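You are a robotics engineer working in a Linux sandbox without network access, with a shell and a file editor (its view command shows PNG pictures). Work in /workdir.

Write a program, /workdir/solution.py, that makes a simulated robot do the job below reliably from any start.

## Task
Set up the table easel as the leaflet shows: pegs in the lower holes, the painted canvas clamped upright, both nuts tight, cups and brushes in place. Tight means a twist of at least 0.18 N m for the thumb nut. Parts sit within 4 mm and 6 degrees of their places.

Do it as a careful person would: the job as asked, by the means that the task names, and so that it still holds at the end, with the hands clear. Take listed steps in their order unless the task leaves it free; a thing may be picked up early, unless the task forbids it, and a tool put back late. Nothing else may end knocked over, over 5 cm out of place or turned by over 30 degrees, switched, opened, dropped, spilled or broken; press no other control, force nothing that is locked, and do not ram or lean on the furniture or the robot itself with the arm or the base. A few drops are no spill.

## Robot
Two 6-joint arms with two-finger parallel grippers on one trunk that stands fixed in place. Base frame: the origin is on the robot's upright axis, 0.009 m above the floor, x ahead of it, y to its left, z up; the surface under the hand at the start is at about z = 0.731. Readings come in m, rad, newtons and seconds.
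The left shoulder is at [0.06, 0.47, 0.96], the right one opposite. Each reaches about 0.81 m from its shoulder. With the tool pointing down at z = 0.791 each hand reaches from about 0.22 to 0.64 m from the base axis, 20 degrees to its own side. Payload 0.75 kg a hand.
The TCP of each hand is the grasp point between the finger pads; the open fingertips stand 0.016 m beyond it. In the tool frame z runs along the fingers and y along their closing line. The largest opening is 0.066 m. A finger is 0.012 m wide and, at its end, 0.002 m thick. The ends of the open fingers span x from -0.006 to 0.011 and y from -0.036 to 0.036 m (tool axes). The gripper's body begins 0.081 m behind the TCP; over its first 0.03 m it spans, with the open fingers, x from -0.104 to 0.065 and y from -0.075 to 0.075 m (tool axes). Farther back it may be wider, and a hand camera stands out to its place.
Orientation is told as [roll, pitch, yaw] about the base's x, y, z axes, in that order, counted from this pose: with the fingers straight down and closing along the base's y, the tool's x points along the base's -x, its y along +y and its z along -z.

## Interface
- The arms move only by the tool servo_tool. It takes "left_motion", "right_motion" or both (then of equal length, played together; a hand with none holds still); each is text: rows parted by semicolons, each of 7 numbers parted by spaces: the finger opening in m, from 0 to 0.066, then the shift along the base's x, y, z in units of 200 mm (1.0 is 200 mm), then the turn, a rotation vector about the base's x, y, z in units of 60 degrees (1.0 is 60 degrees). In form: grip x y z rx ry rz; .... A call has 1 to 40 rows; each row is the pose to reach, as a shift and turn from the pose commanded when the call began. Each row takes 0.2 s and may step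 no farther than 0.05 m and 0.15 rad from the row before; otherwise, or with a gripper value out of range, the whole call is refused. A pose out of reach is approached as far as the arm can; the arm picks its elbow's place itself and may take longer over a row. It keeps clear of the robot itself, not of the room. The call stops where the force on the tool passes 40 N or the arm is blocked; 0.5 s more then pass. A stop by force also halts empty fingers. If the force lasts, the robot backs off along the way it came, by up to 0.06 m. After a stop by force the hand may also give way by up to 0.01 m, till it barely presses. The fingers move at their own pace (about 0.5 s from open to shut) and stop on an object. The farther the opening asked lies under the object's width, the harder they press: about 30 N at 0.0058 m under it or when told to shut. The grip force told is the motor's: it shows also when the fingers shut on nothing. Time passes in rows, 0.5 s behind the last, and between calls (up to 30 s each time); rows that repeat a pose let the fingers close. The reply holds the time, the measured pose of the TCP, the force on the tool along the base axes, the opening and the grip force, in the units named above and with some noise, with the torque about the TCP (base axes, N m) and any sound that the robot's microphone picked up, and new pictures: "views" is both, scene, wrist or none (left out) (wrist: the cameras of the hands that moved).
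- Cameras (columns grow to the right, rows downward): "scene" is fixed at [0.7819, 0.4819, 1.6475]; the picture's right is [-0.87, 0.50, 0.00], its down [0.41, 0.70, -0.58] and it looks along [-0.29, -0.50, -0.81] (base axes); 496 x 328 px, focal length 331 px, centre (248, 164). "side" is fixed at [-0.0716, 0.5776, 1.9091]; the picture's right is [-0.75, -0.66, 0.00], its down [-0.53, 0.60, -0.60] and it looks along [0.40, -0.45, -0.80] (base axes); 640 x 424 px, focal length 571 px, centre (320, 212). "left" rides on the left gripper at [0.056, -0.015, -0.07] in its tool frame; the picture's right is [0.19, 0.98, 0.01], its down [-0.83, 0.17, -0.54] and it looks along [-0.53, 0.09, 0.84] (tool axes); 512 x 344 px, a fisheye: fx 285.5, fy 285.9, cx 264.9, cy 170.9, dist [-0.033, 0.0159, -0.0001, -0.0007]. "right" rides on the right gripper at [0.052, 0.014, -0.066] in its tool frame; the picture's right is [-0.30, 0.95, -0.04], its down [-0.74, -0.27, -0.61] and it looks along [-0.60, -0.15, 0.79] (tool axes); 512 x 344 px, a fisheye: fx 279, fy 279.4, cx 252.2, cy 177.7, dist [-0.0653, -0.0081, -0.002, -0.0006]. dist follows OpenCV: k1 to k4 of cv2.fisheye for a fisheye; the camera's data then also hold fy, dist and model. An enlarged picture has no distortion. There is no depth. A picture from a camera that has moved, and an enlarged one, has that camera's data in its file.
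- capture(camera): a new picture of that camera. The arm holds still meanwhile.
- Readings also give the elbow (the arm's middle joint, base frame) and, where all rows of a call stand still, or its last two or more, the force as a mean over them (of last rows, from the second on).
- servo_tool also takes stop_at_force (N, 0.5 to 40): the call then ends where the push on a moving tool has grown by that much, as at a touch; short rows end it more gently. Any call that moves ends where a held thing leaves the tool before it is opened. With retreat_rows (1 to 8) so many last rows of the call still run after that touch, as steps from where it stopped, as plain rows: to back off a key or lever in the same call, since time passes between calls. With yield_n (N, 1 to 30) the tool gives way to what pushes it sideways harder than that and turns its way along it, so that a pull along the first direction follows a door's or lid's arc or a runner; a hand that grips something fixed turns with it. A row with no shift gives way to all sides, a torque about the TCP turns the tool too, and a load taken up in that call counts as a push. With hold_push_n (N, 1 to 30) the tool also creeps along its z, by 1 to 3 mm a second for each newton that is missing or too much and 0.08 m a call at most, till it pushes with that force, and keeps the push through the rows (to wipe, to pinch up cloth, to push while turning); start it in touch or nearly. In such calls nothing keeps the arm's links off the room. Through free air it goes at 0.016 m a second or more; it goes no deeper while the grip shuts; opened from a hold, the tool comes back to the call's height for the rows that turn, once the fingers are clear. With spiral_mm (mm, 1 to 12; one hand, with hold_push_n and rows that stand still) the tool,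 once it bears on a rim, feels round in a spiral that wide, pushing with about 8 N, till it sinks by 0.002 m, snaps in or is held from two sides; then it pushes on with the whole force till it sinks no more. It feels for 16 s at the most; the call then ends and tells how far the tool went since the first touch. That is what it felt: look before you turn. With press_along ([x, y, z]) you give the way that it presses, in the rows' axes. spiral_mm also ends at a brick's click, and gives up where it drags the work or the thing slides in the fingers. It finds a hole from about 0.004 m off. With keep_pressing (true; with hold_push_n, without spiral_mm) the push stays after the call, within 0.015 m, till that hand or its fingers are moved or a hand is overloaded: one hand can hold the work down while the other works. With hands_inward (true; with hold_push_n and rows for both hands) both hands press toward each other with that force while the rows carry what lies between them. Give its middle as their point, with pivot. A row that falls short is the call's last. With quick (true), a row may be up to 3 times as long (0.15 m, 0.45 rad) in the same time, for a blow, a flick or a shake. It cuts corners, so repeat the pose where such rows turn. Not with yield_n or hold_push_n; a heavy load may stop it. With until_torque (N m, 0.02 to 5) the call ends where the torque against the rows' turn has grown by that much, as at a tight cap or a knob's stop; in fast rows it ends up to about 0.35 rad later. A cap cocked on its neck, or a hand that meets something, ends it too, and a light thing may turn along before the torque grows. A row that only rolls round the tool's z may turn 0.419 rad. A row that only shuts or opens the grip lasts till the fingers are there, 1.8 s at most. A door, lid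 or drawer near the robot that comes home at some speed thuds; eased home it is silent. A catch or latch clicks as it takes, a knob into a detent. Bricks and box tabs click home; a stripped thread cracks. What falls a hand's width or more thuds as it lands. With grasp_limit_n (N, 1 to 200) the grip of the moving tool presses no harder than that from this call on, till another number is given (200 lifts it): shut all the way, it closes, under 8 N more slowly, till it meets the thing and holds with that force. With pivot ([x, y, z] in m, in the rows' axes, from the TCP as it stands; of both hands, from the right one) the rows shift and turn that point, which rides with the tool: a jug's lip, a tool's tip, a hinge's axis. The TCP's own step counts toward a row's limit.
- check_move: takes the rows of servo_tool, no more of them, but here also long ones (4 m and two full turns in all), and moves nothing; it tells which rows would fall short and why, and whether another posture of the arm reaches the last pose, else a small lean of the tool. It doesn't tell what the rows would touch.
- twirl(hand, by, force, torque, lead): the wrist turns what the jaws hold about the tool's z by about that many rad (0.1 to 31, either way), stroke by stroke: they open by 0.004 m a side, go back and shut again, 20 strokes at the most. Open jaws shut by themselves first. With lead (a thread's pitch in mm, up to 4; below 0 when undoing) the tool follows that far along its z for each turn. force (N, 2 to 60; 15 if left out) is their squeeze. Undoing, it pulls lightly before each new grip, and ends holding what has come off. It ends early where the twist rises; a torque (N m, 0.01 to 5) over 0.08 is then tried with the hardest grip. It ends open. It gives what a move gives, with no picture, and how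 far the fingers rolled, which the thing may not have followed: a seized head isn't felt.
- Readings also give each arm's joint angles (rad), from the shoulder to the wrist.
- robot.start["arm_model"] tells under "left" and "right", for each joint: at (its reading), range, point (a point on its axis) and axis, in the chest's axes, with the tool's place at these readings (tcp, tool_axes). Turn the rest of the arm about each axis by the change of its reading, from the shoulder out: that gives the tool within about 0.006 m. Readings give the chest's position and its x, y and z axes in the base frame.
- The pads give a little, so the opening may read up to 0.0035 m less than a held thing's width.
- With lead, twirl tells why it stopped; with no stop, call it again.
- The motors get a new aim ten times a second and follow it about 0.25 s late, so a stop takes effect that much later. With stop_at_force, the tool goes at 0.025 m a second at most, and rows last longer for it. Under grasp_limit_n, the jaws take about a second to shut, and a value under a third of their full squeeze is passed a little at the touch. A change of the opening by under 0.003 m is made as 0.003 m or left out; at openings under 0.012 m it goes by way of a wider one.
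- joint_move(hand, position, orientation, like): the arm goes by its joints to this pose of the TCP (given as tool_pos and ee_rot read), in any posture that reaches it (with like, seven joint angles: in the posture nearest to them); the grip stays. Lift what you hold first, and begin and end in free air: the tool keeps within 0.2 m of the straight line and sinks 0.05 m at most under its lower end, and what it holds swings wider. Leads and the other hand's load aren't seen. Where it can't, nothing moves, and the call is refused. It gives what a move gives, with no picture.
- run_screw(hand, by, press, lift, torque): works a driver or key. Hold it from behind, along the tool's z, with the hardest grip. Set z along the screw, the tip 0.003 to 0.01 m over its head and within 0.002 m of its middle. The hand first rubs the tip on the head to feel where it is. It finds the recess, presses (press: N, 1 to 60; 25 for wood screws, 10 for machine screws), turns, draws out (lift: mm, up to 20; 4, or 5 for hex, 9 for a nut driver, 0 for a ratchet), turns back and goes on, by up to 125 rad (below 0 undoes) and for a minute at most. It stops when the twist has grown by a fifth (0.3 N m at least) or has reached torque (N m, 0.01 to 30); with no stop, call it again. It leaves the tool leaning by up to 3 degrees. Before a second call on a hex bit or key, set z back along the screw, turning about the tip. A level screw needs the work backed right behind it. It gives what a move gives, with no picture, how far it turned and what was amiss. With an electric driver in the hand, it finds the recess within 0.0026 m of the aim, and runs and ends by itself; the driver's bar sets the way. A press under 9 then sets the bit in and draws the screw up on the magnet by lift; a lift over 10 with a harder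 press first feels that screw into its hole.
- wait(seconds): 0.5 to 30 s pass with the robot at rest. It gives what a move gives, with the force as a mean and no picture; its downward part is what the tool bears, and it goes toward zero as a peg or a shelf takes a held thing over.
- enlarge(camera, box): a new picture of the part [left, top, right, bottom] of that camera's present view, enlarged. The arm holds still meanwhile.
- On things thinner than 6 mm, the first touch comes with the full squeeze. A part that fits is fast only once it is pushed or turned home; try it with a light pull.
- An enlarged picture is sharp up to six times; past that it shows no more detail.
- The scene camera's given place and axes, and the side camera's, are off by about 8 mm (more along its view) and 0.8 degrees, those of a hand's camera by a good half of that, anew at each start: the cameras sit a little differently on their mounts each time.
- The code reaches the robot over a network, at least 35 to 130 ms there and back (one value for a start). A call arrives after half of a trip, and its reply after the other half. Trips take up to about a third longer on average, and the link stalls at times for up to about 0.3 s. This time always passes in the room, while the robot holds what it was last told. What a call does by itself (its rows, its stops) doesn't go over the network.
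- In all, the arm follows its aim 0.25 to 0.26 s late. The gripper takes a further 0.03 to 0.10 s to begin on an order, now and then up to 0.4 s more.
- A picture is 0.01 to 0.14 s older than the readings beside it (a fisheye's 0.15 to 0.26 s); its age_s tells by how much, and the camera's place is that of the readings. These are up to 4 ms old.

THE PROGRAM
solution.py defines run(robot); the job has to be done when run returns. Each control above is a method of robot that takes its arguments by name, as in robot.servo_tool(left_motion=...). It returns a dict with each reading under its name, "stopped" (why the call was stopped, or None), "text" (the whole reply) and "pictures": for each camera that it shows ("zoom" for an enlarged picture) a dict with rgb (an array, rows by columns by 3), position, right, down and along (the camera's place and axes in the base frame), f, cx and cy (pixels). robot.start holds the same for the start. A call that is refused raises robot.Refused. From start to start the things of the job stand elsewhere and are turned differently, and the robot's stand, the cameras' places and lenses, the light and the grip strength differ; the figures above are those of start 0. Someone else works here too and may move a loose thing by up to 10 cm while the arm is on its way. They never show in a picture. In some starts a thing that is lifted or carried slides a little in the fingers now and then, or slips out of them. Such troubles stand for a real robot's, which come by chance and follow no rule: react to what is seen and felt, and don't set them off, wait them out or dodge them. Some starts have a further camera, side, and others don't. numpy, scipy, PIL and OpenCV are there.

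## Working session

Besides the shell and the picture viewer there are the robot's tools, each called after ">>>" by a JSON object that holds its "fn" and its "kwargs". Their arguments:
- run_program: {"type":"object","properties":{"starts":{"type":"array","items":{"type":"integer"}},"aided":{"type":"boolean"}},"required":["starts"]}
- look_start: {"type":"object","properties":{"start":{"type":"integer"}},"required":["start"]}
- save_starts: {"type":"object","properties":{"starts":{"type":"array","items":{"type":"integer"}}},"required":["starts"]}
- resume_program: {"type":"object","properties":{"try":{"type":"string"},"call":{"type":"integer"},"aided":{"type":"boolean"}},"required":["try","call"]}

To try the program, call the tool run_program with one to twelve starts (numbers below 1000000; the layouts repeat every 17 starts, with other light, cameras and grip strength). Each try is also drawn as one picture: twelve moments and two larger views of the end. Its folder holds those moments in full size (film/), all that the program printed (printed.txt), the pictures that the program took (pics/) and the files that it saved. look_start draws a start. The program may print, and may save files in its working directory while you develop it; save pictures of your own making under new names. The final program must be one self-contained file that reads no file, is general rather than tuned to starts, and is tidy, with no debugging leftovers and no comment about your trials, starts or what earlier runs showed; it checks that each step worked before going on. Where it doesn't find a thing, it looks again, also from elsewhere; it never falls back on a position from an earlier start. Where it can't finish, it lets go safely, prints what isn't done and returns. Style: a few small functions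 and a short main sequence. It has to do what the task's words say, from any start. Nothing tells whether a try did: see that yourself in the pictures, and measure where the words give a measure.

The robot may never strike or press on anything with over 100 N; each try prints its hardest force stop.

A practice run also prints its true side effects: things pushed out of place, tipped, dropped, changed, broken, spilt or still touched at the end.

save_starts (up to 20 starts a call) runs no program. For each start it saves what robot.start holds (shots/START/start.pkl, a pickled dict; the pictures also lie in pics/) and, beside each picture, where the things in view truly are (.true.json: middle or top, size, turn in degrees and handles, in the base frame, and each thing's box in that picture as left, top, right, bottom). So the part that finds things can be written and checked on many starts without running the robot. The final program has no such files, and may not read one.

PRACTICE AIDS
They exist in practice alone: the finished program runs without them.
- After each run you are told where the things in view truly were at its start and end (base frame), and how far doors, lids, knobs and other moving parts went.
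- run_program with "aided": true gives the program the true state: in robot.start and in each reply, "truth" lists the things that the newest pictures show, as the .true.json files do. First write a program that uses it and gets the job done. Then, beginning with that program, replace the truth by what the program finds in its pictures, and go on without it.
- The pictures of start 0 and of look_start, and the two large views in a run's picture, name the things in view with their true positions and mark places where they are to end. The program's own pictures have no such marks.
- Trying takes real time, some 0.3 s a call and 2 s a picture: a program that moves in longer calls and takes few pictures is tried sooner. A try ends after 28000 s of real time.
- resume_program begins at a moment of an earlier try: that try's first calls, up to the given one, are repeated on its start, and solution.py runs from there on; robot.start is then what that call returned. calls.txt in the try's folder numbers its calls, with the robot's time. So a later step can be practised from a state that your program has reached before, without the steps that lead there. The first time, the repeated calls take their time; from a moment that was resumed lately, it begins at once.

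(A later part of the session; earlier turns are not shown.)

```bash
cd /workdir && ls && wc -l src/* tools/* && cat src/a_geometry.py src/b_parts.py
```

```text
pics
runs
shots
solution.py
src
start0
tmp
tools
   226 src/a_geometry.py
    86 src/b_parts.py
   246 src/c_arm.py
   186 src/d_vision.py
   148 src/e_plan.py
   179 src/ee_grips.py
   218 src/f_bench.py
   172 src/h_skills.py
    15 src/i_nuts.py
    37 tools/arm0.py
     6 tools/build.py
    93 tools/calib_geo.py
     8 tools/dev_common.py
    51 tools/dev_measure.py
    49 tools/dev_setup.py
    23 tools/dev_survey.py
    40 tools/dev_trace.py
     3 tools/embed.py
    26 tools/geo0.py
     4 tools/go.sh
     2 tools/last.sh
    23 tools/lib.py
    36 tools/lib0.py
    15 tools/mont.py
     9 tools/resume.py
    47 tools/sim.py
    12 tools/stack.py
    11 tools/stitch.py
    12 tools/truths.py
  1983 total
import time

import cv2
import numpy as np
from scipy.optimize import least_squares
from scipy.spatial.distance import cdist
from scipy.spatial.transform import Rotation

MM = 0.001
DEG = np.pi / 180
X, Y, Z = np.eye(3)


# ---------------------------------------------------------------- poses

def turn(vector):
    """Rotation matrix of a rotation vector."""
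    return cv2.Rodrigues(np.asarray(vector, float))[0]


def turn_of(matrix):
    """Rotation vector of a rotation matrix."""
    return Rotation.from_matrix(matrix[:3, :3]).as_rotvec()


def pose(place=(0, 0, 0), axes=None):
    result = np.eye(4)
    result[:3, 3] = place
    if axes is not None:
        result[:3, :3] = axes
    return result


def flat_pose(x, y, z, yaw=0.0):
    return pose((x, y, z), turn(Z * yaw))


def inverse(p):
    return pose(-p[:3, :3].T @ p[:3, 3], p[:3, :3].T)


def carry(p, points):
    """Points given in the frame p, told in the frame that p is given in."""
    return np.asarray(points, float) @ p[:3, :3].T + p[:3, 3]


def shifted(p, shift):
    return pose(p[:3, 3] + shift, p[:3, :3])


def nudged(p, twist, about=None):
    """p turned by twist[3:] about a point (its origin if none), then shifted by twist[:3]."""
    about = p[:3, 3] if about is None else about
    r = turn(twist[3:])
    return pose(r @ (p[:3, 3] - about) + about + twist[:3], r @ p[:3, :3])


def twist_to(start, end):
    return np.r_[end[:3, 3] - start[:3, 3], turn_of(end[:3, :3] @ start[:3, :3].T)]


def yaw_of(p):
    return np.arctan2(p[1, 0], p[0, 0])


def norm(v):
    return np.linalg.norm(v, axis=-1)


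def unit(v):
    v = np.asarray(v, float)
    return v / (norm(v)[..., None] + 1e-12)


def wrapped(angle, period=2 * np.pi):
    return (angle + period / 2) % period - period / 2


# ---------------------------------------------------------------- shapes

class Shape:
    """A part as a camera sees it (points on its edges) and as boxes that fill it. Built in mm."""

    def __init__(self):
        self.rows = np.zeros((0, 17))   # point, tangent, two face normals, radius, dark side, weight
        self.boxes = []                 # middle, half sizes, half sizes of what is surely filled

    def edge(self, a, b, face, other=None, dark=(0, 0, 0), radius=0.0, gap=3.0):
        a, b = np.array(a, float), np.array(b, float)
        count = max(1, int(round(norm(b - a) / gap)))
        points = a + (b - a) * ((np.arange(count) + 0.5) / count)[:, None]
        rest = np.r_[unit(b - a), face, face if other is None else other, radius * MM, dark, 6 / (count + 5)]
        self.rows = np.vstack([self.rows, np.c_[points * MM, np.tile(rest, (count, 1))]])
        return self

    def solid(self, low, high, filled=1):
        low, high = np.array([low, high], float) * MM
        self.boxes.append((pose((low + high) / 2), (high - low) / 2, (high - low) / 2 * filled))
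        return self

    def join(self, other, at):
        rows = other.rows.copy()
        rows[:, :3] = carry(at, rows[:, :3])
        for column in (3, 6, 9, 13):
            rows[:, column:column + 3] = rows[:, column:column + 3] @ at[:3, :3].T
        self.rows = np.vstack([self.rows, rows])
        self.boxes += [(at @ middle, half, core) for middle, half, core in other.boxes]
        return self

    def prism(self, section, x0, x1, gap=4.0):
        """Edges of a bar along x whose section runs counter-clockwise in (y, z)."""
        corners = np.c_[np.zeros(len(section)), section]
        ahead = np.roll(corners, -1, 0)
        faces = np.cross(unit(ahead - corners), X)
        for a, b, face, before in zip(corners, ahead, faces, np.roll(faces, 1, 0)):
            self.edge(a + X * x0, a + X * x1, face, before, gap=gap * 1.5)
            self.edge(a + X * x0, b + X * x0, face, -X, gap=gap / 2)
            self.edge(a + X * x1, b + X * x1, face, X, gap=gap / 2)
        return self

    def block(self, low, high, gap=4.0):
        (x0, y0, z0), (x1, y1, z1) = low, high
        return self.prism([(y0, z0), (y1, z0), (y1, z1), (y0, z1)], x0, x1, gap).solid(low, high)

    def slot(self, x, y, z, length, width, dark=True):
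        """A rectangle in a level face: the rim of a hole, unless it isn't dark inside."""
        corners = np.array([(-1, -1, 0), (1, -1, 0), (1, 1, 0), (-1, 1, 0)]) * (length / 2, width / 2, 0)
        for a, b in zip(corners, np.roll(corners, -1, 0)):
            self.edge(a + (x, y, z), b + (x, y, z), Z, dark=-unit(a + b) * dark, gap=1.5)
        return self

    def ring(self, centre, radius, face=Z, wall=False, dark=False, count=20):
        """A circle in a face: the rim of a hole, or with wall that of a cylinder's end."""
        u = unit(np.cross(face, (0.3, 0.5, 0.8)))
        v = np.cross(face, u)
        for angle in np.arange(count) * 2 * np.pi / count:
            out = u * np.cos(angle) + v * np.sin(angle)
            point, tangent = np.array(centre) + out * radius, np.cross(face, out) * 0.1
            self.edge(point - tangent, point + tangent, face, out if wall else face, -out * dark)
        return self

    def rod(self, z0, z1, radius, gap=2.0):
        """A cylinder along z, with both its flanks."""
        for side in (radius, -radius):
            self.edge((0, 0, z0 + 1.5), (0, 0, z1 - 1.5), Z, radius=side, gap=gap)
        return self.solid((-radius, -radius, z0), (radius, radius, z1), (0.7, 0.7, 1))

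    def outline(self, eye):
        """Edge points that face an eye (in the part's frame): point, tangent, dark side, weight."""
        point, tangent, face, other, radius, dark, weight = np.split(self.rows, [3, 6, 9, 12, 13, 16], 1)
        sight = unit(eye - point)
        point = point + radius * unit(np.cross(tangent, sight))
        less, more = np.sort([(face * sight).sum(1), (other * sight).sum(1)], 0)
        keep = ((less > 0.15) | (less * more < 0) | (radius[:, 0] != 0)) & (norm(np.cross(tangent, sight)) > 0.2)
        return point[keep], tangent[keep], dark[keep], weight[keep, 0]

    def hides(self, eye, points, grow=-0.3 * MM):
        """Which points (in the part's frame) lie behind the part, seen from the eye."""
        hidden = np.zeros(len(points), bool)
        for middle, _, half in self.boxes:
            start = carry(inverse(middle), eye)
            sight = (points - eye) @ middle[:3, :3] + 1e-12
            a, b = (-half - grow - start) / sight, (half + grow - start) / sight
            enter, leave = np.minimum(a, b).max(1), np.maximum(a, b).min(1)
            hidden |= (enter < leave) & (enter < 1) & (leave > 0)
        return hidden


# ---------------------------------------------------------------- pictures

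class View:
    """A picture, its lens and the pose of its camera."""

    def __init__(self, picture):
        self.rgb = np.ascontiguousarray(picture["rgb"])
        u, _, v = np.linalg.svd(np.array([picture["right"], picture["down"], picture["along"]]).T)
        self.pose = pose(picture["position"], u @ v)
        self.focus = np.array([picture["f"], picture.get("fy", picture["f"])])
        self.centre = np.array([picture["cx"], picture["cy"]]) - 0.5
        self.dist = np.array(picture["dist"]) if picture.get("model") == "fisheye" else None
        self.size = np.array(self.rgb.shape[1::-1])
        self.tone = self.rgb.astype(np.float32)
        self.free = np.ones(self.rgb.shape[:2], np.uint8)
        self.blurs = {}

    def bend(self, angle):
        return angle * (1 + np.polyval(np.r_[self.dist[::-1], 0], angle ** 2))

    def pixels(self, points):
        local = (np.asarray(points) - self.pose[:3, 3]) @ self.pose[:3, :3]
        if self.dist is None:
            flat = local[..., :2] / np.maximum(local[..., 2:], 1e-6)
        else:
            off = norm(local[..., :2]) + 1e-12
            angle = np.arctan2(off, local[..., 2])
            flat = local[..., :2] * (np.where(angle < 1.2, self.bend(angle), 9) / off)[..., None]
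        return flat * self.focus + self.centre

    def rays(self, pixels):
        flat = (np.asarray(pixels, float) - self.centre) / self.focus
        off = norm(flat) + 1e-12
        if self.dist is None:
            angle = np.arctan(off)
        else:
            table = np.linspace(0, 1.3, 600)
            angle = np.interp(off, self.bend(table), table)
        local = np.concatenate([flat * (np.sin(angle) / off)[..., None], np.cos(angle)[..., None]], -1)
        return local @ self.pose[:3, :3].T

    def blurred(self, sigma):
        sigma = round(max(sigma, 0.7), 1)
        if sigma not in self.blurs:
            self.blurs[sigma] = cv2.GaussianBlur(self.tone, (0, 0), sigma)
        return self.blurs[sigma]

    def shows(self, pixels):
        return sample(self.free, pixels, cv2.INTER_NEAREST, cv2.BORDER_CONSTANT) > 0


def sample(image, pixels, how=cv2.INTER_LINEAR, border=cv2.BORDER_REPLICATE):
    """The image's values at an array of (column, row) places."""
    flat = np.clip(pixels, -1e4, 1e4).reshape(-1, 2).astype(np.float32)
    count = len(flat)
    grid = np.resize(flat, (count // 1024 + 1, 1024, 2)) if count else np.zeros((1, 1, 2), np.float32)
    values = cv2.remap(image, grid, None, how, borderMode=border)
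    return values.reshape((-1,) + image.shape[2:])[:count].reshape(pixels.shape[:-1] + image.shape[2:])


# ---------------------------------------------------------------- the kit (mm)
# A part's frame: x along the easel toward its brush end, y toward its back, z up from the part's foot.

FEET, PLATE, SOCKET_FLOOR, SOCKET_HEIGHT = 1.3, 20.2, 2.6, 38
SOCKETS = [pose(np.array([x, -5.6, PLATE]) * MM, turn(-X * 10 * DEG)) for x in (-60, 60)]
CUP_PLACES = [(-122, -35), (-122, 35)]
BRUSH_PLACES = {"yellow brush": (126, -46), "green brush": (126, 0), "blue brush": (126, 46)}
PEG_HOLES, SHOULDER, STUD_TIP = (59, 99), 212.2, 235


def base_shape():
    shape = Shape().block((-148, -75, 0), (148, 75, PLATE), gap=5)
    socket = Shape().prism([(-16.8, -3), (16.8, 3), (16.8, SOCKET_HEIGHT), (-16.8, SOCKET_HEIGHT)], -18.85, 18.85, 3)
    socket.solid((-18.85, -16.8, 0), (18.85, 16.8, SOCKET_HEIGHT)).slot(0, 0, SOCKET_HEIGHT, 18.2, 14.1)
    for place in SOCKETS:
        shape.join(socket, place)
    for place in CUP_PLACES:
        shape.ring((*place, PLATE), 17.0, dark=True, count=40)
    for place in BRUSH_PLACES.values():
        shape.ring((*place, PLATE), 5.9, dark=True)
    return shape


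def upright_shape():
    shape = Shape().block((-8.9, -6.9, 0), (8.9, 6.9, 204.5), 3).rod(SHOULDER, STUD_TIP, 3, gap=1.5)
    shape.solid((-6.6, -4.5, 204.5), (6.6, 4.5, SHOULDER))
    shape.slot(0, 0, SHOULDER, 13.2, 9, dark=False).ring((0, 0, STUD_TIP), 2, wall=True, count=10)
    for height in PEG_HOLES:
        for side in (1, -1):
            shape.ring((0, 6.9 * side, height), 2.9, Y * side, dark=True)
    return shape


def rail_shape(section, solids, holes_at, top):
    shape = Shape().prism(section, -87.8, 87.8, 3)
    for y0, y1, z0, z1 in solids:
        shape.solid((-87.8, y0, z0), (87.8, y1, z1))
    return shape.slot(-60, holes_at, top, 19.6, 15.6).slot(60, holes_at, top, 19.6, 15.6)


def head_rail_shape():
    shape = Shape().block((-77.9, -10.9, 0), (77.9, 10.9, 11.9), 3)
    return shape.ring((-60, 0, 11.9), 4.45, dark=True).ring((60, 0, 11.9), 4.45, dark=True)


def peg_shape():
    shape = Shape().rod(0, 16, 3, gap=1).rod(16, 34, 7, gap=1)
    return shape.ring((0, 0, 0), 2.5, -Z, True, count=10).ring((0, 0, 16), 7, -Z, True).ring((0, 0, 34), 5.5, Z, True)


def nut_shape():
    corners = [(13.5 * np.cos(angle), 13.5 * np.sin(angle)) for angle in np.arange(12) * 30 * DEG]
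    shape = Shape().join(Shape().prism(corners, 4, 15, 4), pose(axes=turn(-Y * 90 * DEG)))
    return shape.ring((0, 0, 15), 3.3, dark=True).solid((-13.3, -13.3, 0), (13.3, 13.3, 15), (0.7, 0.7, 1))


def cup_shape():
    shape = Shape().rod(0, 38, 16.8).ring((0, 0, 0.7), 16.3, -Z, True, count=40)
    return shape.ring((0, 0, 38), 17.4, Z, True, count=40)


def brush_shape(height, radius):
    shape = Shape().rod(0, height - 36, 6).rod(height - 29, height - 13, radius).ring((0, 0, 0.5), 5.5, -Z, True)
    shape.ring((0, 0, height - 36), 6, -Z, True).ring((0, 0, height), radius + 0.6, Z, True)
    return shape.solid((-radius, -radius, height - 36), (radius, radius, height), (0.7, 0.7, 1))


BASE = base_shape()
SHAPES = {
    "upright": upright_shape(),
    "cross rail": rail_shape([(-14, 0), (14, 0), (14, 13.9), (-14, 13.9)], [(-14, 14, 0, 13.9)], 0, 13.9),
    "ledge": rail_shape([(-24, 0), (24, 0), (24, 13.9), (-14, 13.9), (-14, 20.8), (-24, 20.8)],
                        [(-24, 24, 0, 13.9), (-24, -14, 0, 20.8)], 10, 13.9),
    "clamp": rail_shape([(-22.4, 0), (-16.4, 0), (-16.4, 6), (16.5, 6), (16.5, 0), (22.4, 0), (22.4, 19.9), (-22.4, 19.9)],
                        [(-22.4, 22.4, 6, 19.9), (-22.4, -16.4, 0, 8), (16.5, 22.4, 0, 8)], 6.5, 19.9),
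    "head rail": head_rail_shape(),
    "peg": peg_shape(),
    "canvas": Shape().block((-74.8, -6, 0), (74.8, 6, 100), 3),
    "nut": nut_shape(),
    "cup": cup_shape(),
    "yellow brush": brush_shape(101, 5),
    "green brush": brush_shape(111, 6.5),
    "blue brush": brush_shape(121, 8),
}
```

```bash
cd /workdir && cat src/c_arm.py
```

```text
# ---------------------------------------------------------------- arms

TOOL_DOWN = np.diag([-1.0, 1.0, -1.0])
UPPER_ARM, FOREARM, HAND = np.array([0.0596, 0.0, 0.3]), 0.3, 0.1997
LOWEST = np.array([-2.6, -1.6, 0.4, -2.95, 0.22, -2.97])
HIGHEST = np.array([2.6, 1.17, 2.9, 2.95, 2.1, 2.97])
STIFFNESS = np.array([60, 265, 227, 78, 60, 20])       # of the joints, in N m per rad
WIDE_OPEN = 0.066
FREE_SIGHT = turn(-Y * 17 * DEG)        # the middle of what a hand camera sees past its fingers


def hinge(axis, angles, place=(0, 0, 0)):
    """Poses at one place, turned about the y (1) or z (2) axis by each of the angles."""
    poses = np.tile(pose(place), np.shape(angles) + (1, 1))
    a, b = (axis + 1) % 3, (axis + 2) % 3
    poses[..., a, a] = poses[..., b, b] = np.cos(angles)
    poses[..., b, a] = np.sin(angles)
    poses[..., a, b] = -np.sin(angles)
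    return poses


def links(joints, shoulder):
    """Poses of the forearm, the wrist's two links and the tool."""
    q = np.moveaxis(np.asarray(joints), -1, 0)
    forearm = hinge(2, q[0], shoulder) @ hinge(1, q[1]) @ hinge(1, q[2], UPPER_ARM)
    fork = forearm @ hinge(2, q[3], Z * FOREARM)
    wrist = fork @ hinge(1, q[4])
    return forearm, fork, wrist, wrist @ hinge(2, q[5], Z * HAND)


def joints_for(tools, shoulder):
    """Joints that give these tool poses, with the elbow up and the wrist bent forward."""
    wrist = tools[..., :3, 3] - HAND * tools[..., :3, 2] - shoulder
    upper, crank = norm(UPPER_ARM), np.arctan2(UPPER_ARM[0], UPPER_ARM[2])
    bend = np.arccos(np.clip((norm(wrist) ** 2 - upper ** 2 - FOREARM ** 2) / (2 * upper * FOREARM), -1, 1))
    waist = np.arctan2(wrist[..., 1], wrist[..., 0])
    lean = (np.arctan2(norm(wrist[..., :2]), wrist[..., 2]) - crank
            - np.arctan2(FOREARM * np.sin(bend), upper + FOREARM * np.cos(bend)))
    rest = hinge(1, -lean - bend - crank) @ hinge(2, -waist) @ tools
    return np.stack([waist, lean, bend + crank, np.arctan2(rest[..., 1, 2], rest[..., 0, 2]),
                     np.arccos(np.clip(rest[..., 2, 2], -1, 1)),
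                     np.arctan2(rest[..., 2, 1], -rest[..., 2, 0])], -1)


def leeway(joints):
    """How far (rad) the joint nearest to a limit is from it."""
    return np.minimum(joints - LOWEST, HIGHEST - joints).min(-1)


def mechanics(joints):
    """The tool's twist for a turn of each joint, and gravity's torque (N m) on each."""
    forearm, fork, _, tool = links(joints + np.vstack([np.zeros(6), np.eye(6) * 1e-5]), np.zeros(3))
    height = 0.9 * forearm[:, 2, 3] + 0.95 * fork[:, 2, 3] + 0.35 * tool[:, 2, 3]
    spin = (tool[1:, :3, :3] @ tool[0, :3, :3].T)[:, (2, 0, 1), (1, 2, 0)]
    return np.c_[tool[1:, :3, 3] - tool[0, :3, 3], spin].T / 1e-5, 9.81 * (height[1:] - height[0]) / 1e-5


class Lag:
    """How far each motor's aim lies from its joint, through sag and friction. It is learnt as the arm moves."""

    def __init__(self):
        # mrad for each joint: sag by load, friction, friction by load, and a rest that drifts
        self.values = np.ravel([(0, 2.5, 2.5, 15, 9, 0), (2.5, 7, 2.5, 3.5, 3, 3), (0, 1, 0.8, 0, 0, 0), [0] * 6]) / 1000
        self.doubt = np.diag(np.ravel([(0, 0.5, 0.8, 6, 6, 0), (1, 3, 2, 1, 1, 1), (0, 0.3, 0.6, 0, 0, 0), [1] * 6]) ** 2) / 1e6

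    def terms(self, joints, way):
        load = mechanics(joints)[1]
        return np.hstack([np.diag(term) for term in (load, way, way * abs(load), np.ones(6))])

    def __call__(self, joints, way):
        return self.terms(joints, way) @ self.values

    def learn(self, joints, way, seen, moved):
        """Take in the lag seen after the joints have moved by so much through free air."""
        scatter = np.linalg.solve(mechanics(joints)[0], np.diag(np.repeat([0.0008, 0.002], 3)))
        noise = scatter @ scatter.T + np.diag(np.where(moved * way > 0.003, 0.001, 0.03) ** 2)
        self.doubt[18:, 18:] += np.eye(6) * 1e-6 * min(norm(moved), 1)
        terms = self.terms(joints, way)
        gain = np.linalg.solve(terms @ self.doubt @ terms.T + noise, terms @ self.doubt).T
        self.values += gain @ np.clip(seen - terms @ self.values, -0.015, 0.015)
        self.doubt -= gain @ terms @ self.doubt


class Arm:
    """One arm. Its joints and poses are the true ones: the readings, corrected by calibrate()."""

    def __init__(self, robot, name, reply):
        self.robot, self.name, self.reply = robot, name, reply
        self.side = 1 if name == "left" else -1
        self.told_shoulder = np.add(robot.start["chest position"], robot.start["arm_model"][name]["point"][1])
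        self.lens = View(robot.start["pictures"][name])
        self.told_mount = inverse(self.told_tool()) @ self.lens.pose
        self.correct(np.zeros(15))
        self.lag, self.way, self.push = Lag(), np.zeros(6), np.zeros(6)
        self.aim, self.sure = self.told_joints(), False
        self.opening = WIDE_OPEN

    def correct(self, errors):
        """Take over the offsets of the joints (6), the shoulder (3) and the camera (6)."""
        self.offsets = errors[:6]
        self.shoulder = self.told_shoulder + errors[6:9]
        self.mount = nudged(self.told_mount, errors[9:])

    def reading(self, what):
        return np.array(self.reply[f"{self.name}_{what}"])

    def told_tool(self):
        return pose(self.reading("tool_pos"), Rotation.from_euler("xyz", self.reading("ee_rot")).as_matrix() @ TOOL_DOWN)

    def told_joints(self):
        return joints_for(self.told_tool(), self.told_shoulder)

    @property
    def joints(self):
        return self.told_joints() + self.offsets

    @property
    def pose(self):
        return self.tool_at(self.joints)

    def tool_at(self, joints):
        return links(joints, self.shoulder)[-1]

    def camera_for(self, told_joints):
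        return self.tool_at(told_joints + self.offsets) @ self.mount

    def solve(self, tools):
        return joints_for(np.asarray(tools), self.shoulder)

    def send(self, aims, **options):
        """Play motor aims as rows. Tells whether they ran to their end."""
        tools = links(np.array([self.aim, *aims]), self.told_shoulder)[-1]
        rows = [np.r_[self.opening, twist_to(tools[0], tool) / np.repeat([0.2, np.pi / 3], 3)] for tool in tools[1:]]
        text = "; ".join(" ".join(f"{value:.6f}" for value in row) for row in rows)
        self.reply.update(self.robot.servo_tool(**{f"{self.name}_motion": text}, **options))
        self.aim = aims[-1]
        ended = not self.reply["stopped"] and norm(tools[-1][:3, 3] - self.reading("tool_pos")) < 0.06
        if not ended or "hold_push_n" in options:
            self.aim, self.sure = self.told_joints(), False
        return ended

    def hop(self, aim):
        """Set the motors' aims outright. This scatters less than rows do, but is for small steps in free air."""
        tool = links(aim, self.told_shoulder)[-1]
        self.reply.update(self.robot.joint_move(
            hand=self.name, position=tool[:3, 3].tolist(), like=self.reading("joint angles").tolist(),
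            orientation=Rotation.from_matrix(tool[:3, :3] @ TOOL_DOWN).as_euler("xyz").tolist()))
        self.aim, self.sure = aim, True

    def aim_for(self, joints):
        return joints - self.offsets + self.lag(joints, self.way) + self.push @ mechanics(joints)[0] / STIFFNESS

    def bear(self, force, point):
        """From the next move on, push with this force at this point."""
        self.push = np.r_[force, np.cross(point - self.pose[:3, 3], force)]

    def relax(self):
        """Stop pressing on whatever the hand touches."""
        self.way, self.push = np.zeros((2, 6))
        self.send(self.in_rows(self.aim, [self.aim_for(self.joints)], 0.02))

    def aims_along(self, path):
        """Motor aims that lead the joints along a path in spite of sag and friction."""
        held, aims = self.joints, []
        for joints in path:
            moves = abs(joints - held) > 0.0012
            self.way = np.where(moves, np.sign(joints - held), self.way)
            held = np.where(moves, joints, held)
            aims.append(self.aim_for(joints))
        return aims

    def in_rows(self, start, goals, step):
        """Joint values from start through the goals, no farther apart than step (m) at the tool."""
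        rows = []
        for goal in goals:
            tools = self.tool_at(np.linspace(start, goal, 21))
            shift = norm(np.diff(tools[:, :3, 3], axis=0)).max()
            swing = np.sqrt((np.diff(tools[:, :3, :3], axis=0) ** 2).sum((1, 2)).max() / 2)
            count = int(20 * max(shift / step, swing / min(3.2 * step + 0.04, 0.145))) + 1
            rows += list(np.linspace(start, goal, count + 1)[1:])
            start = goal
        return rows

    def follow(self, path, step=0.04, **options):
        """Move through a list of joint values."""
        aims = self.aims_along(self.in_rows(self.joints, path, step))
        aims = self.in_rows(self.aim, aims, 0.049)
        return all(self.send(aims[first:first + 20], **options) for first in range(0, len(aims), 20))

    def learn(self, before):
        self.lag.learn(self.joints, self.way, self.aim - self.told_joints(), self.joints - before)

    def travel(self, path, step=0.04):
        """Move through free air, slowing down at the end."""
        if not self.sure:
            self.hop(self.aim_for(self.joints))
        before, goal = [self.joints, *path][-2:]
        near = [goal + (before - goal) * min(rest / abs(before - goal).max(), 1) for rest in (0.05, 0.012)]
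        done = self.follow([*path[:-1], *near, goal], step)
        if done:
            self.learn(before)
        return done

    def line(self, goal, step=0.01):
        """Joint values along a straight way from the tool's present pose."""
        start = self.pose
        twist = twist_to(start, goal)
        count = int(max(norm(twist[:3]), 0.2 * norm(twist[3:])) / step) + 1
        return self.solve([nudged(start, twist * (k + 1) / count) for k in range(count)])

    def slide(self, goal, step=0.01):
        return self.follow(self.line(goal), step)

    def settle(self, goal, direction, tip, within, tries=8):
        """Come up to the goal along a direction until a point of the tool is that near to its line."""
        joints = self.solve(goal)
        back = self.solve(shifted(goal, -direction * 0.004)) - joints
        back += np.sign(back) * np.maximum(0.006 - abs(back), 0)
        for _ in range(tries):
            miss = carry(self.pose, tip) - carry(goal, tip)
            if norm(np.cross(miss, direction)) < within and abs(miss @ direction) < 2 * MM:
                return True
            self.follow([joints + back])
            before, self.way = self.joints, -np.sign(back)
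            self.hop(self.aim_for(joints))
            self.learn(before)
        return False

    def grip(self, opening, **options):
        self.opening = opening
        self.send([self.aim] * 2, **options)

    def picture(self, box=None):
        """A picture from the hand camera, or an enlarged part of one, with the camera's true pose."""
        self.reply.update(self.robot.wait(seconds=0.5))
        if box is None:
            view = View(self.robot.capture(camera=self.name)["pictures"][self.name])
        else:
            view = View(self.robot.enlarge(camera=self.name, box=[int(v) for v in box])["pictures"]["zoom"])
        view.arm, view.opening = self, float(self.reading("width"))
        view.told_joints = joints_for(view.pose @ inverse(self.told_mount), self.told_shoulder)
        view.pose = self.camera_for(view.told_joints)
        mask_fingers(view, self.mount)
        return view
```

```bash
cd /workdir && cat src/d_vision.py
```

```text
# ---------------------------------------------------------------- seeing

FINGER_SECTIONS = [(16, -6.5, 9.5, 0, 1.5), (-26, -22, 21, 2.5, 20), (-36, -27, 30, 3.5, 24), (-48, -28, 29, 4.5, 26),
                   (-66, -22, 22, 6, 27)]       # z, least and greatest x, least and greatest y from the pad


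def mask_fingers(view, mount):
    """Mark the hand's own fingers and the picture's dark rim as showing nothing."""
    tool = view.pose @ inverse(mount)
    for side in (1, -1):
        rings = [np.array([(x, side * (y + view.opening / 2 / MM), z + 1.5) for x in (x0 - 1.5, x1 + 1.5) for y in (y0 - 1.5, y1 + 1.5)])
                 for z, x0, x1, y0, y1 in FINGER_SECTIONS]
        for near, far in zip(rings, rings[1:]):
            pixels = view.pixels(carry(tool, np.linspace(near, far, 6).reshape(-1, 3) * MM))
            cv2.fillConvexPoly(view.free, cv2.convexHull(np.clip(pixels, -3e4, 3e4).astype(np.int32)), 0)
    view.free[:3] = view.free[-3:] = view.free[:, :3] = view.free[:, -3:] = 0
    if view.dist is not None:
        off = norm(np.dstack(np.meshgrid(*map(np.arange, view.size))) - view.centre)
        view.free[off > 0.88 * view.focus[0]] = 0


def seen_edges(view, shape, at, covers=()):
    """The shape's edge points that a view shows, in the shape's frame: point, tangent, dark side, weight."""
    eye = view.pose[:3, 3]
    edges = shape.outline(carry(inverse(at), eye))
    world = carry(at, edges[0])
    keep = view.shows(view.pixels(world))
    for cover, where, grow in [(shape, at, -0.3 * MM), *((s, p, 1.5 * MM) for s, p in covers)]:
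        keep[keep] = ~cover.hides(carry(inverse(where), eye), carry(inverse(where), world[keep]), grow)
    return [column[keep] for column in edges]


def match_edges(view, shape, at, reach, covers):
    """For each edge point the nearest strong edge across it: point, pixel, normal, weight, clearness, px per m."""
    point, tangent, dark, weight = seen_edges(view, shape, at, covers)
    pixel = view.pixels(carry(at, point))
    along = unit(view.pixels(carry(at, point + tangent * 1e-4)) - pixel)
    normal = along[:, ::-1] * (-1, 1)
    darker = np.sign(((view.pixels(carry(at, point + dark * 1e-4)) - pixel) * normal).sum(1))
    scale = view.focus[0] / np.median(norm(carry(at, point) - view.pose[:3, 3])) if len(point) else 1.0
    span = max(reach * scale, 3.0)
    step = span / 10
    across = np.arange(-11, 12) * step
    line = pixel[:, None] + across[:, None] * normal[:, None]
    image = view.blurred(0.7 * step)
    tones = sum(sample(image, line + k * max(1.5, step) * along[:, None]) for k in (-1, 0, 1)) / 3
    slope = (tones[:, 2:] - tones[:, :-2]) / (2 * min(step, 1)) / (tones.mean((1, 2), keepdims=True) + 12)
    strength = norm(slope) * np.where(darker[:, None] * slope.sum(2) > 0, 0.1, 1)
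    peak = np.zeros(strength.shape, bool)
    peak[:, 1:-1] = (strength[:, 1:-1] >= strength[:, :-2]) & (strength[:, 1:-1] >= strength[:, 2:])
    best = np.clip((np.sqrt(strength) * peak * np.exp(-(across[1:-1] / span) ** 2)).argmax(1), 1, 19)
    each = np.arange(len(best))
    before, top, after = strength[each, best - 1], strength[each, best], strength[each, best + 1]
    offset = across[best + 1] + step * np.clip((before - after) / (2 * (before - 2 * top + after) - 1e-9), -1, 1)
    clear = np.minimum(top / 0.05, 1) ** 2 * peak[each, best]
    return point, pixel + offset[:, None] * normal, normal, weight, clear, scale


class Fit:
    """A shape's pose fitted to the edges in some views, and how well they bear it out.

    spread gives how far it may lie from the guess (3 shifts, 3 turns) in the axes of frame,
    slack how far each camera may lie from where its view has it."""

    def __init__(self, views, shape, guess, spread, frame=None, covers=(), reach=8 * MM, slack=1e-6):
        self.frame = guess if frame is None else frame
        in_frame = inverse(self.frame) @ guess
        prior = np.diag(1 / np.r_[spread, np.tile((slack, slack, 4 * slack), len(views))] ** 2)
        self.values, self.pose = np.zeros(len(prior)), guess
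        for span in reach * np.array([1, 1, 0.7, 0.5, 0.35, 0.25, 0.15]):
            matches = [match_edges(view, shape, self.seen_by(view, k), span, covers) for k, view in enumerate(views)]
            for _ in range(3):
                parts = [self.errors(view, k, matches[k], span) for k, view in enumerate(views)]
                miss, slope, weight, close = map(np.concatenate, zip(*parts))
                knowledge = slope.T @ (slope * weight[:, None])
                self.values -= np.linalg.solve(knowledge + prior, slope.T @ (weight * miss) + prior @ self.values)
                self.pose = self.frame @ nudged(np.eye(4), self.values[:6]) @ in_frame
        self.knowledge, self.count = knowledge[:6, :6], len(close)
        self.support = close.sum() / (self.count + 8)

    def seen_by(self, view, index):
        return shifted(self.pose, view.pose[:3, :3] @ self.values[6 + 3 * index:9 + 3 * index])

    def errors(self, view, index, match, span):
        point, pixel, normal, weight, clear, scale = match
        world = carry(self.seen_by(view, index), point)
        here = view.pixels(world + np.vstack([np.zeros(3), np.eye(3) * 1e-5])[:, None])
        miss = ((here[0] - pixel) * normal).sum(1)
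        by_shift = ((here[1:] - here[0]) * normal).sum(2).T / 1e-5
        slope = np.zeros((len(point), len(self.values)))
        slope[:, :3] = by_shift @ self.frame[:3, :3]
        slope[:, 3:6] = np.cross(carry(inverse(self.frame), world), slope[:, :3])
        slope[:, 6 + 3 * index:9 + 3 * index] = by_shift @ view.pose[:3, :3]
        noise = max(0.3 * span * scale, 0.5)
        close = (abs(miss) < max(0.8, 0.4 * MM * scale)) * np.minimum(3 * clear, 1)
        return miss, slope, weight * clear / (1 + (miss / noise) ** 2) ** 2 / (2 * noise) ** 2, close


class Grid:
    """A level raster over the table on which the evidence of several views is gathered."""

    def __init__(self, low, high, step):
        self.step = step
        self.places = np.stack(np.meshgrid(*(np.arange(a, b, step) for a, b in zip(low, high)), indexing="ij"), -1)

    def at(self, height):
        return np.dstack([self.places, np.full(self.places.shape[:2], height)])

    def edge_field(self, views, height):
        """Level edges at a height, as complex numbers: twice their normal's angle and their strength."""
        total, count = 0, 0
        points = self.at(height)
        for view in views:
            pixels = view.pixels(points)
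            shown = cv2.erode(view.shows(pixels).astype(np.uint8), np.ones((3, 3)))
            if not shown.any():
                continue
            scale = view.focus[0] / np.median(norm(points[shown > 0] - view.pose[:3, 3]))
            flat = cv2.GaussianBlur(sample(view.blurred(0.5 * self.step * scale), pixels), (0, 0), 0.7)
            slope = (cv2.Sobel(flat, -1, 0, 1) + 1j * cv2.Sobel(flat, -1, 1, 0)) / (8 * flat.mean(2, keepdims=True) + 100)
            square = (slope ** 2).sum(2)
            total = total + shown * square / (abs(square) + 0.05 ** 2)
            count = count + shown
        return total / (count + 0.3) + np.zeros(points.shape[:2])

    def match(self, field, shape, level, yaws):
        """For each place the best agreement of the shape's edges at a level with a field, and its yaw."""
        rows = shape.rows[(abs(shape.rows[:, 2] - level) < 1.5 * MM) & (abs(shape.rows[:, 5]) < 0.1)]
        point, normal = rows[:, 0] + 1j * rows[:, 1], (rows[:, 4] - 1j * rows[:, 3]) ** 2
        half = int(abs(point).max() / self.step) + 2
        scores = []
        for yaw in yaws:
            cell = point * np.exp(1j * yaw) / self.step
            kernel = np.zeros((2 * half + 1,) * 2, complex)
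            np.add.at(kernel, (np.round(cell.real).astype(int) + half, np.round(cell.imag).astype(int) + half),
                      normal * np.exp(2j * yaw) / len(point))
            scores.append(sum(cv2.filter2D(np.float32(part(field)), -1, np.float32(part(kernel)), borderType=0)
                              for part in (np.real, np.imag)))
        return np.max(scores, 0), np.array(yaws)[np.argmax(scores, 0)]

    def peaks(self, scores, count, apart):
        """The cells of the highest scores that lie apart."""
        scores, found = scores.copy(), []
        for _ in range(count):
            found.append(np.unravel_index(scores.argmax(), scores.shape))
            scores[norm(self.places - self.places[found[-1]]) < apart] = -9
        return found


def search_base(view, middle, span, yaws):
    """The best fit of the base in one view, whose camera need not be calibrated yet."""
    grid = Grid(middle[:2] - span - 0.17, middle[:2] + span + 0.17, 3.5 * MM)
    near = abs(grid.places - middle[:2]).max(2) < span
    guesses = []
    for floor in middle[2] + np.array([-0.024, -0.012, 0, 0.012, 0.024]):
        scores, best_yaws = grid.match(grid.edge_field([view], floor + PLATE * MM), BASE, PLATE * MM, yaws)
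        cell = grid.peaks(scores * near, 1, 0)[0]
        guesses.append((scores[cell], flat_pose(*grid.places[cell], floor, best_yaws[cell])))
    guesses = [guess for _, guess in sorted(guesses, key=lambda g: -g[0])[:2]]
    if np.ptp(yaws) > np.pi:
        guesses += [guess @ flat_pose(0, 0, 0, np.pi) for guess in guesses]
    fits = [Fit([view], BASE, guess, [0.02] * 3 + [0.06] * 3, reach=9 * MM) for guess in guesses]
    fits = [Fit([view], BASE, fit.pose, [0.02] * 3 + [0.06] * 3, reach=5 * MM) for fit in fits]
    return max(fits, key=lambda fit: fit.support)


def calibrate(arms, sightings, base):
    """Fit both arms' errors and the base's pose to (view, base seen from its camera, knowledge)."""
    expected = np.r_[[0.02] * 3, [0.035] * 3, [0.008] * 3, [0.004] * 3, [0.008] * 3]
    scatter = np.diag(np.repeat([0.15 * MM, 0.0008], 3) ** 2)
    weights = [np.linalg.cholesky(np.linalg.inv(np.linalg.inv(knowledge + np.eye(6)) + scatter)).T
               for _, _, knowledge in sightings]

    def misses(values):
        for arm, errors in zip(arms, values[6:].reshape(2, 15)):
            arm.correct(errors * expected)
        where = nudged(base, values[:6] * 0.01)
        seen = [weight @ twist_to(np.eye(4), inverse(where) @ view.arm.camera_for(view.told_joints) @ from_camera)
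                for (view, from_camera, _), weight in zip(sightings, weights)]
        return np.r_[np.ravel(seen), values[6:], where[:2, 2] / 0.002]

    values = least_squares(misses, np.zeros(36), loss="soft_l1", f_scale=2.0).x
    misses(values)
    return nudged(base, values[:6] * 0.01)
```

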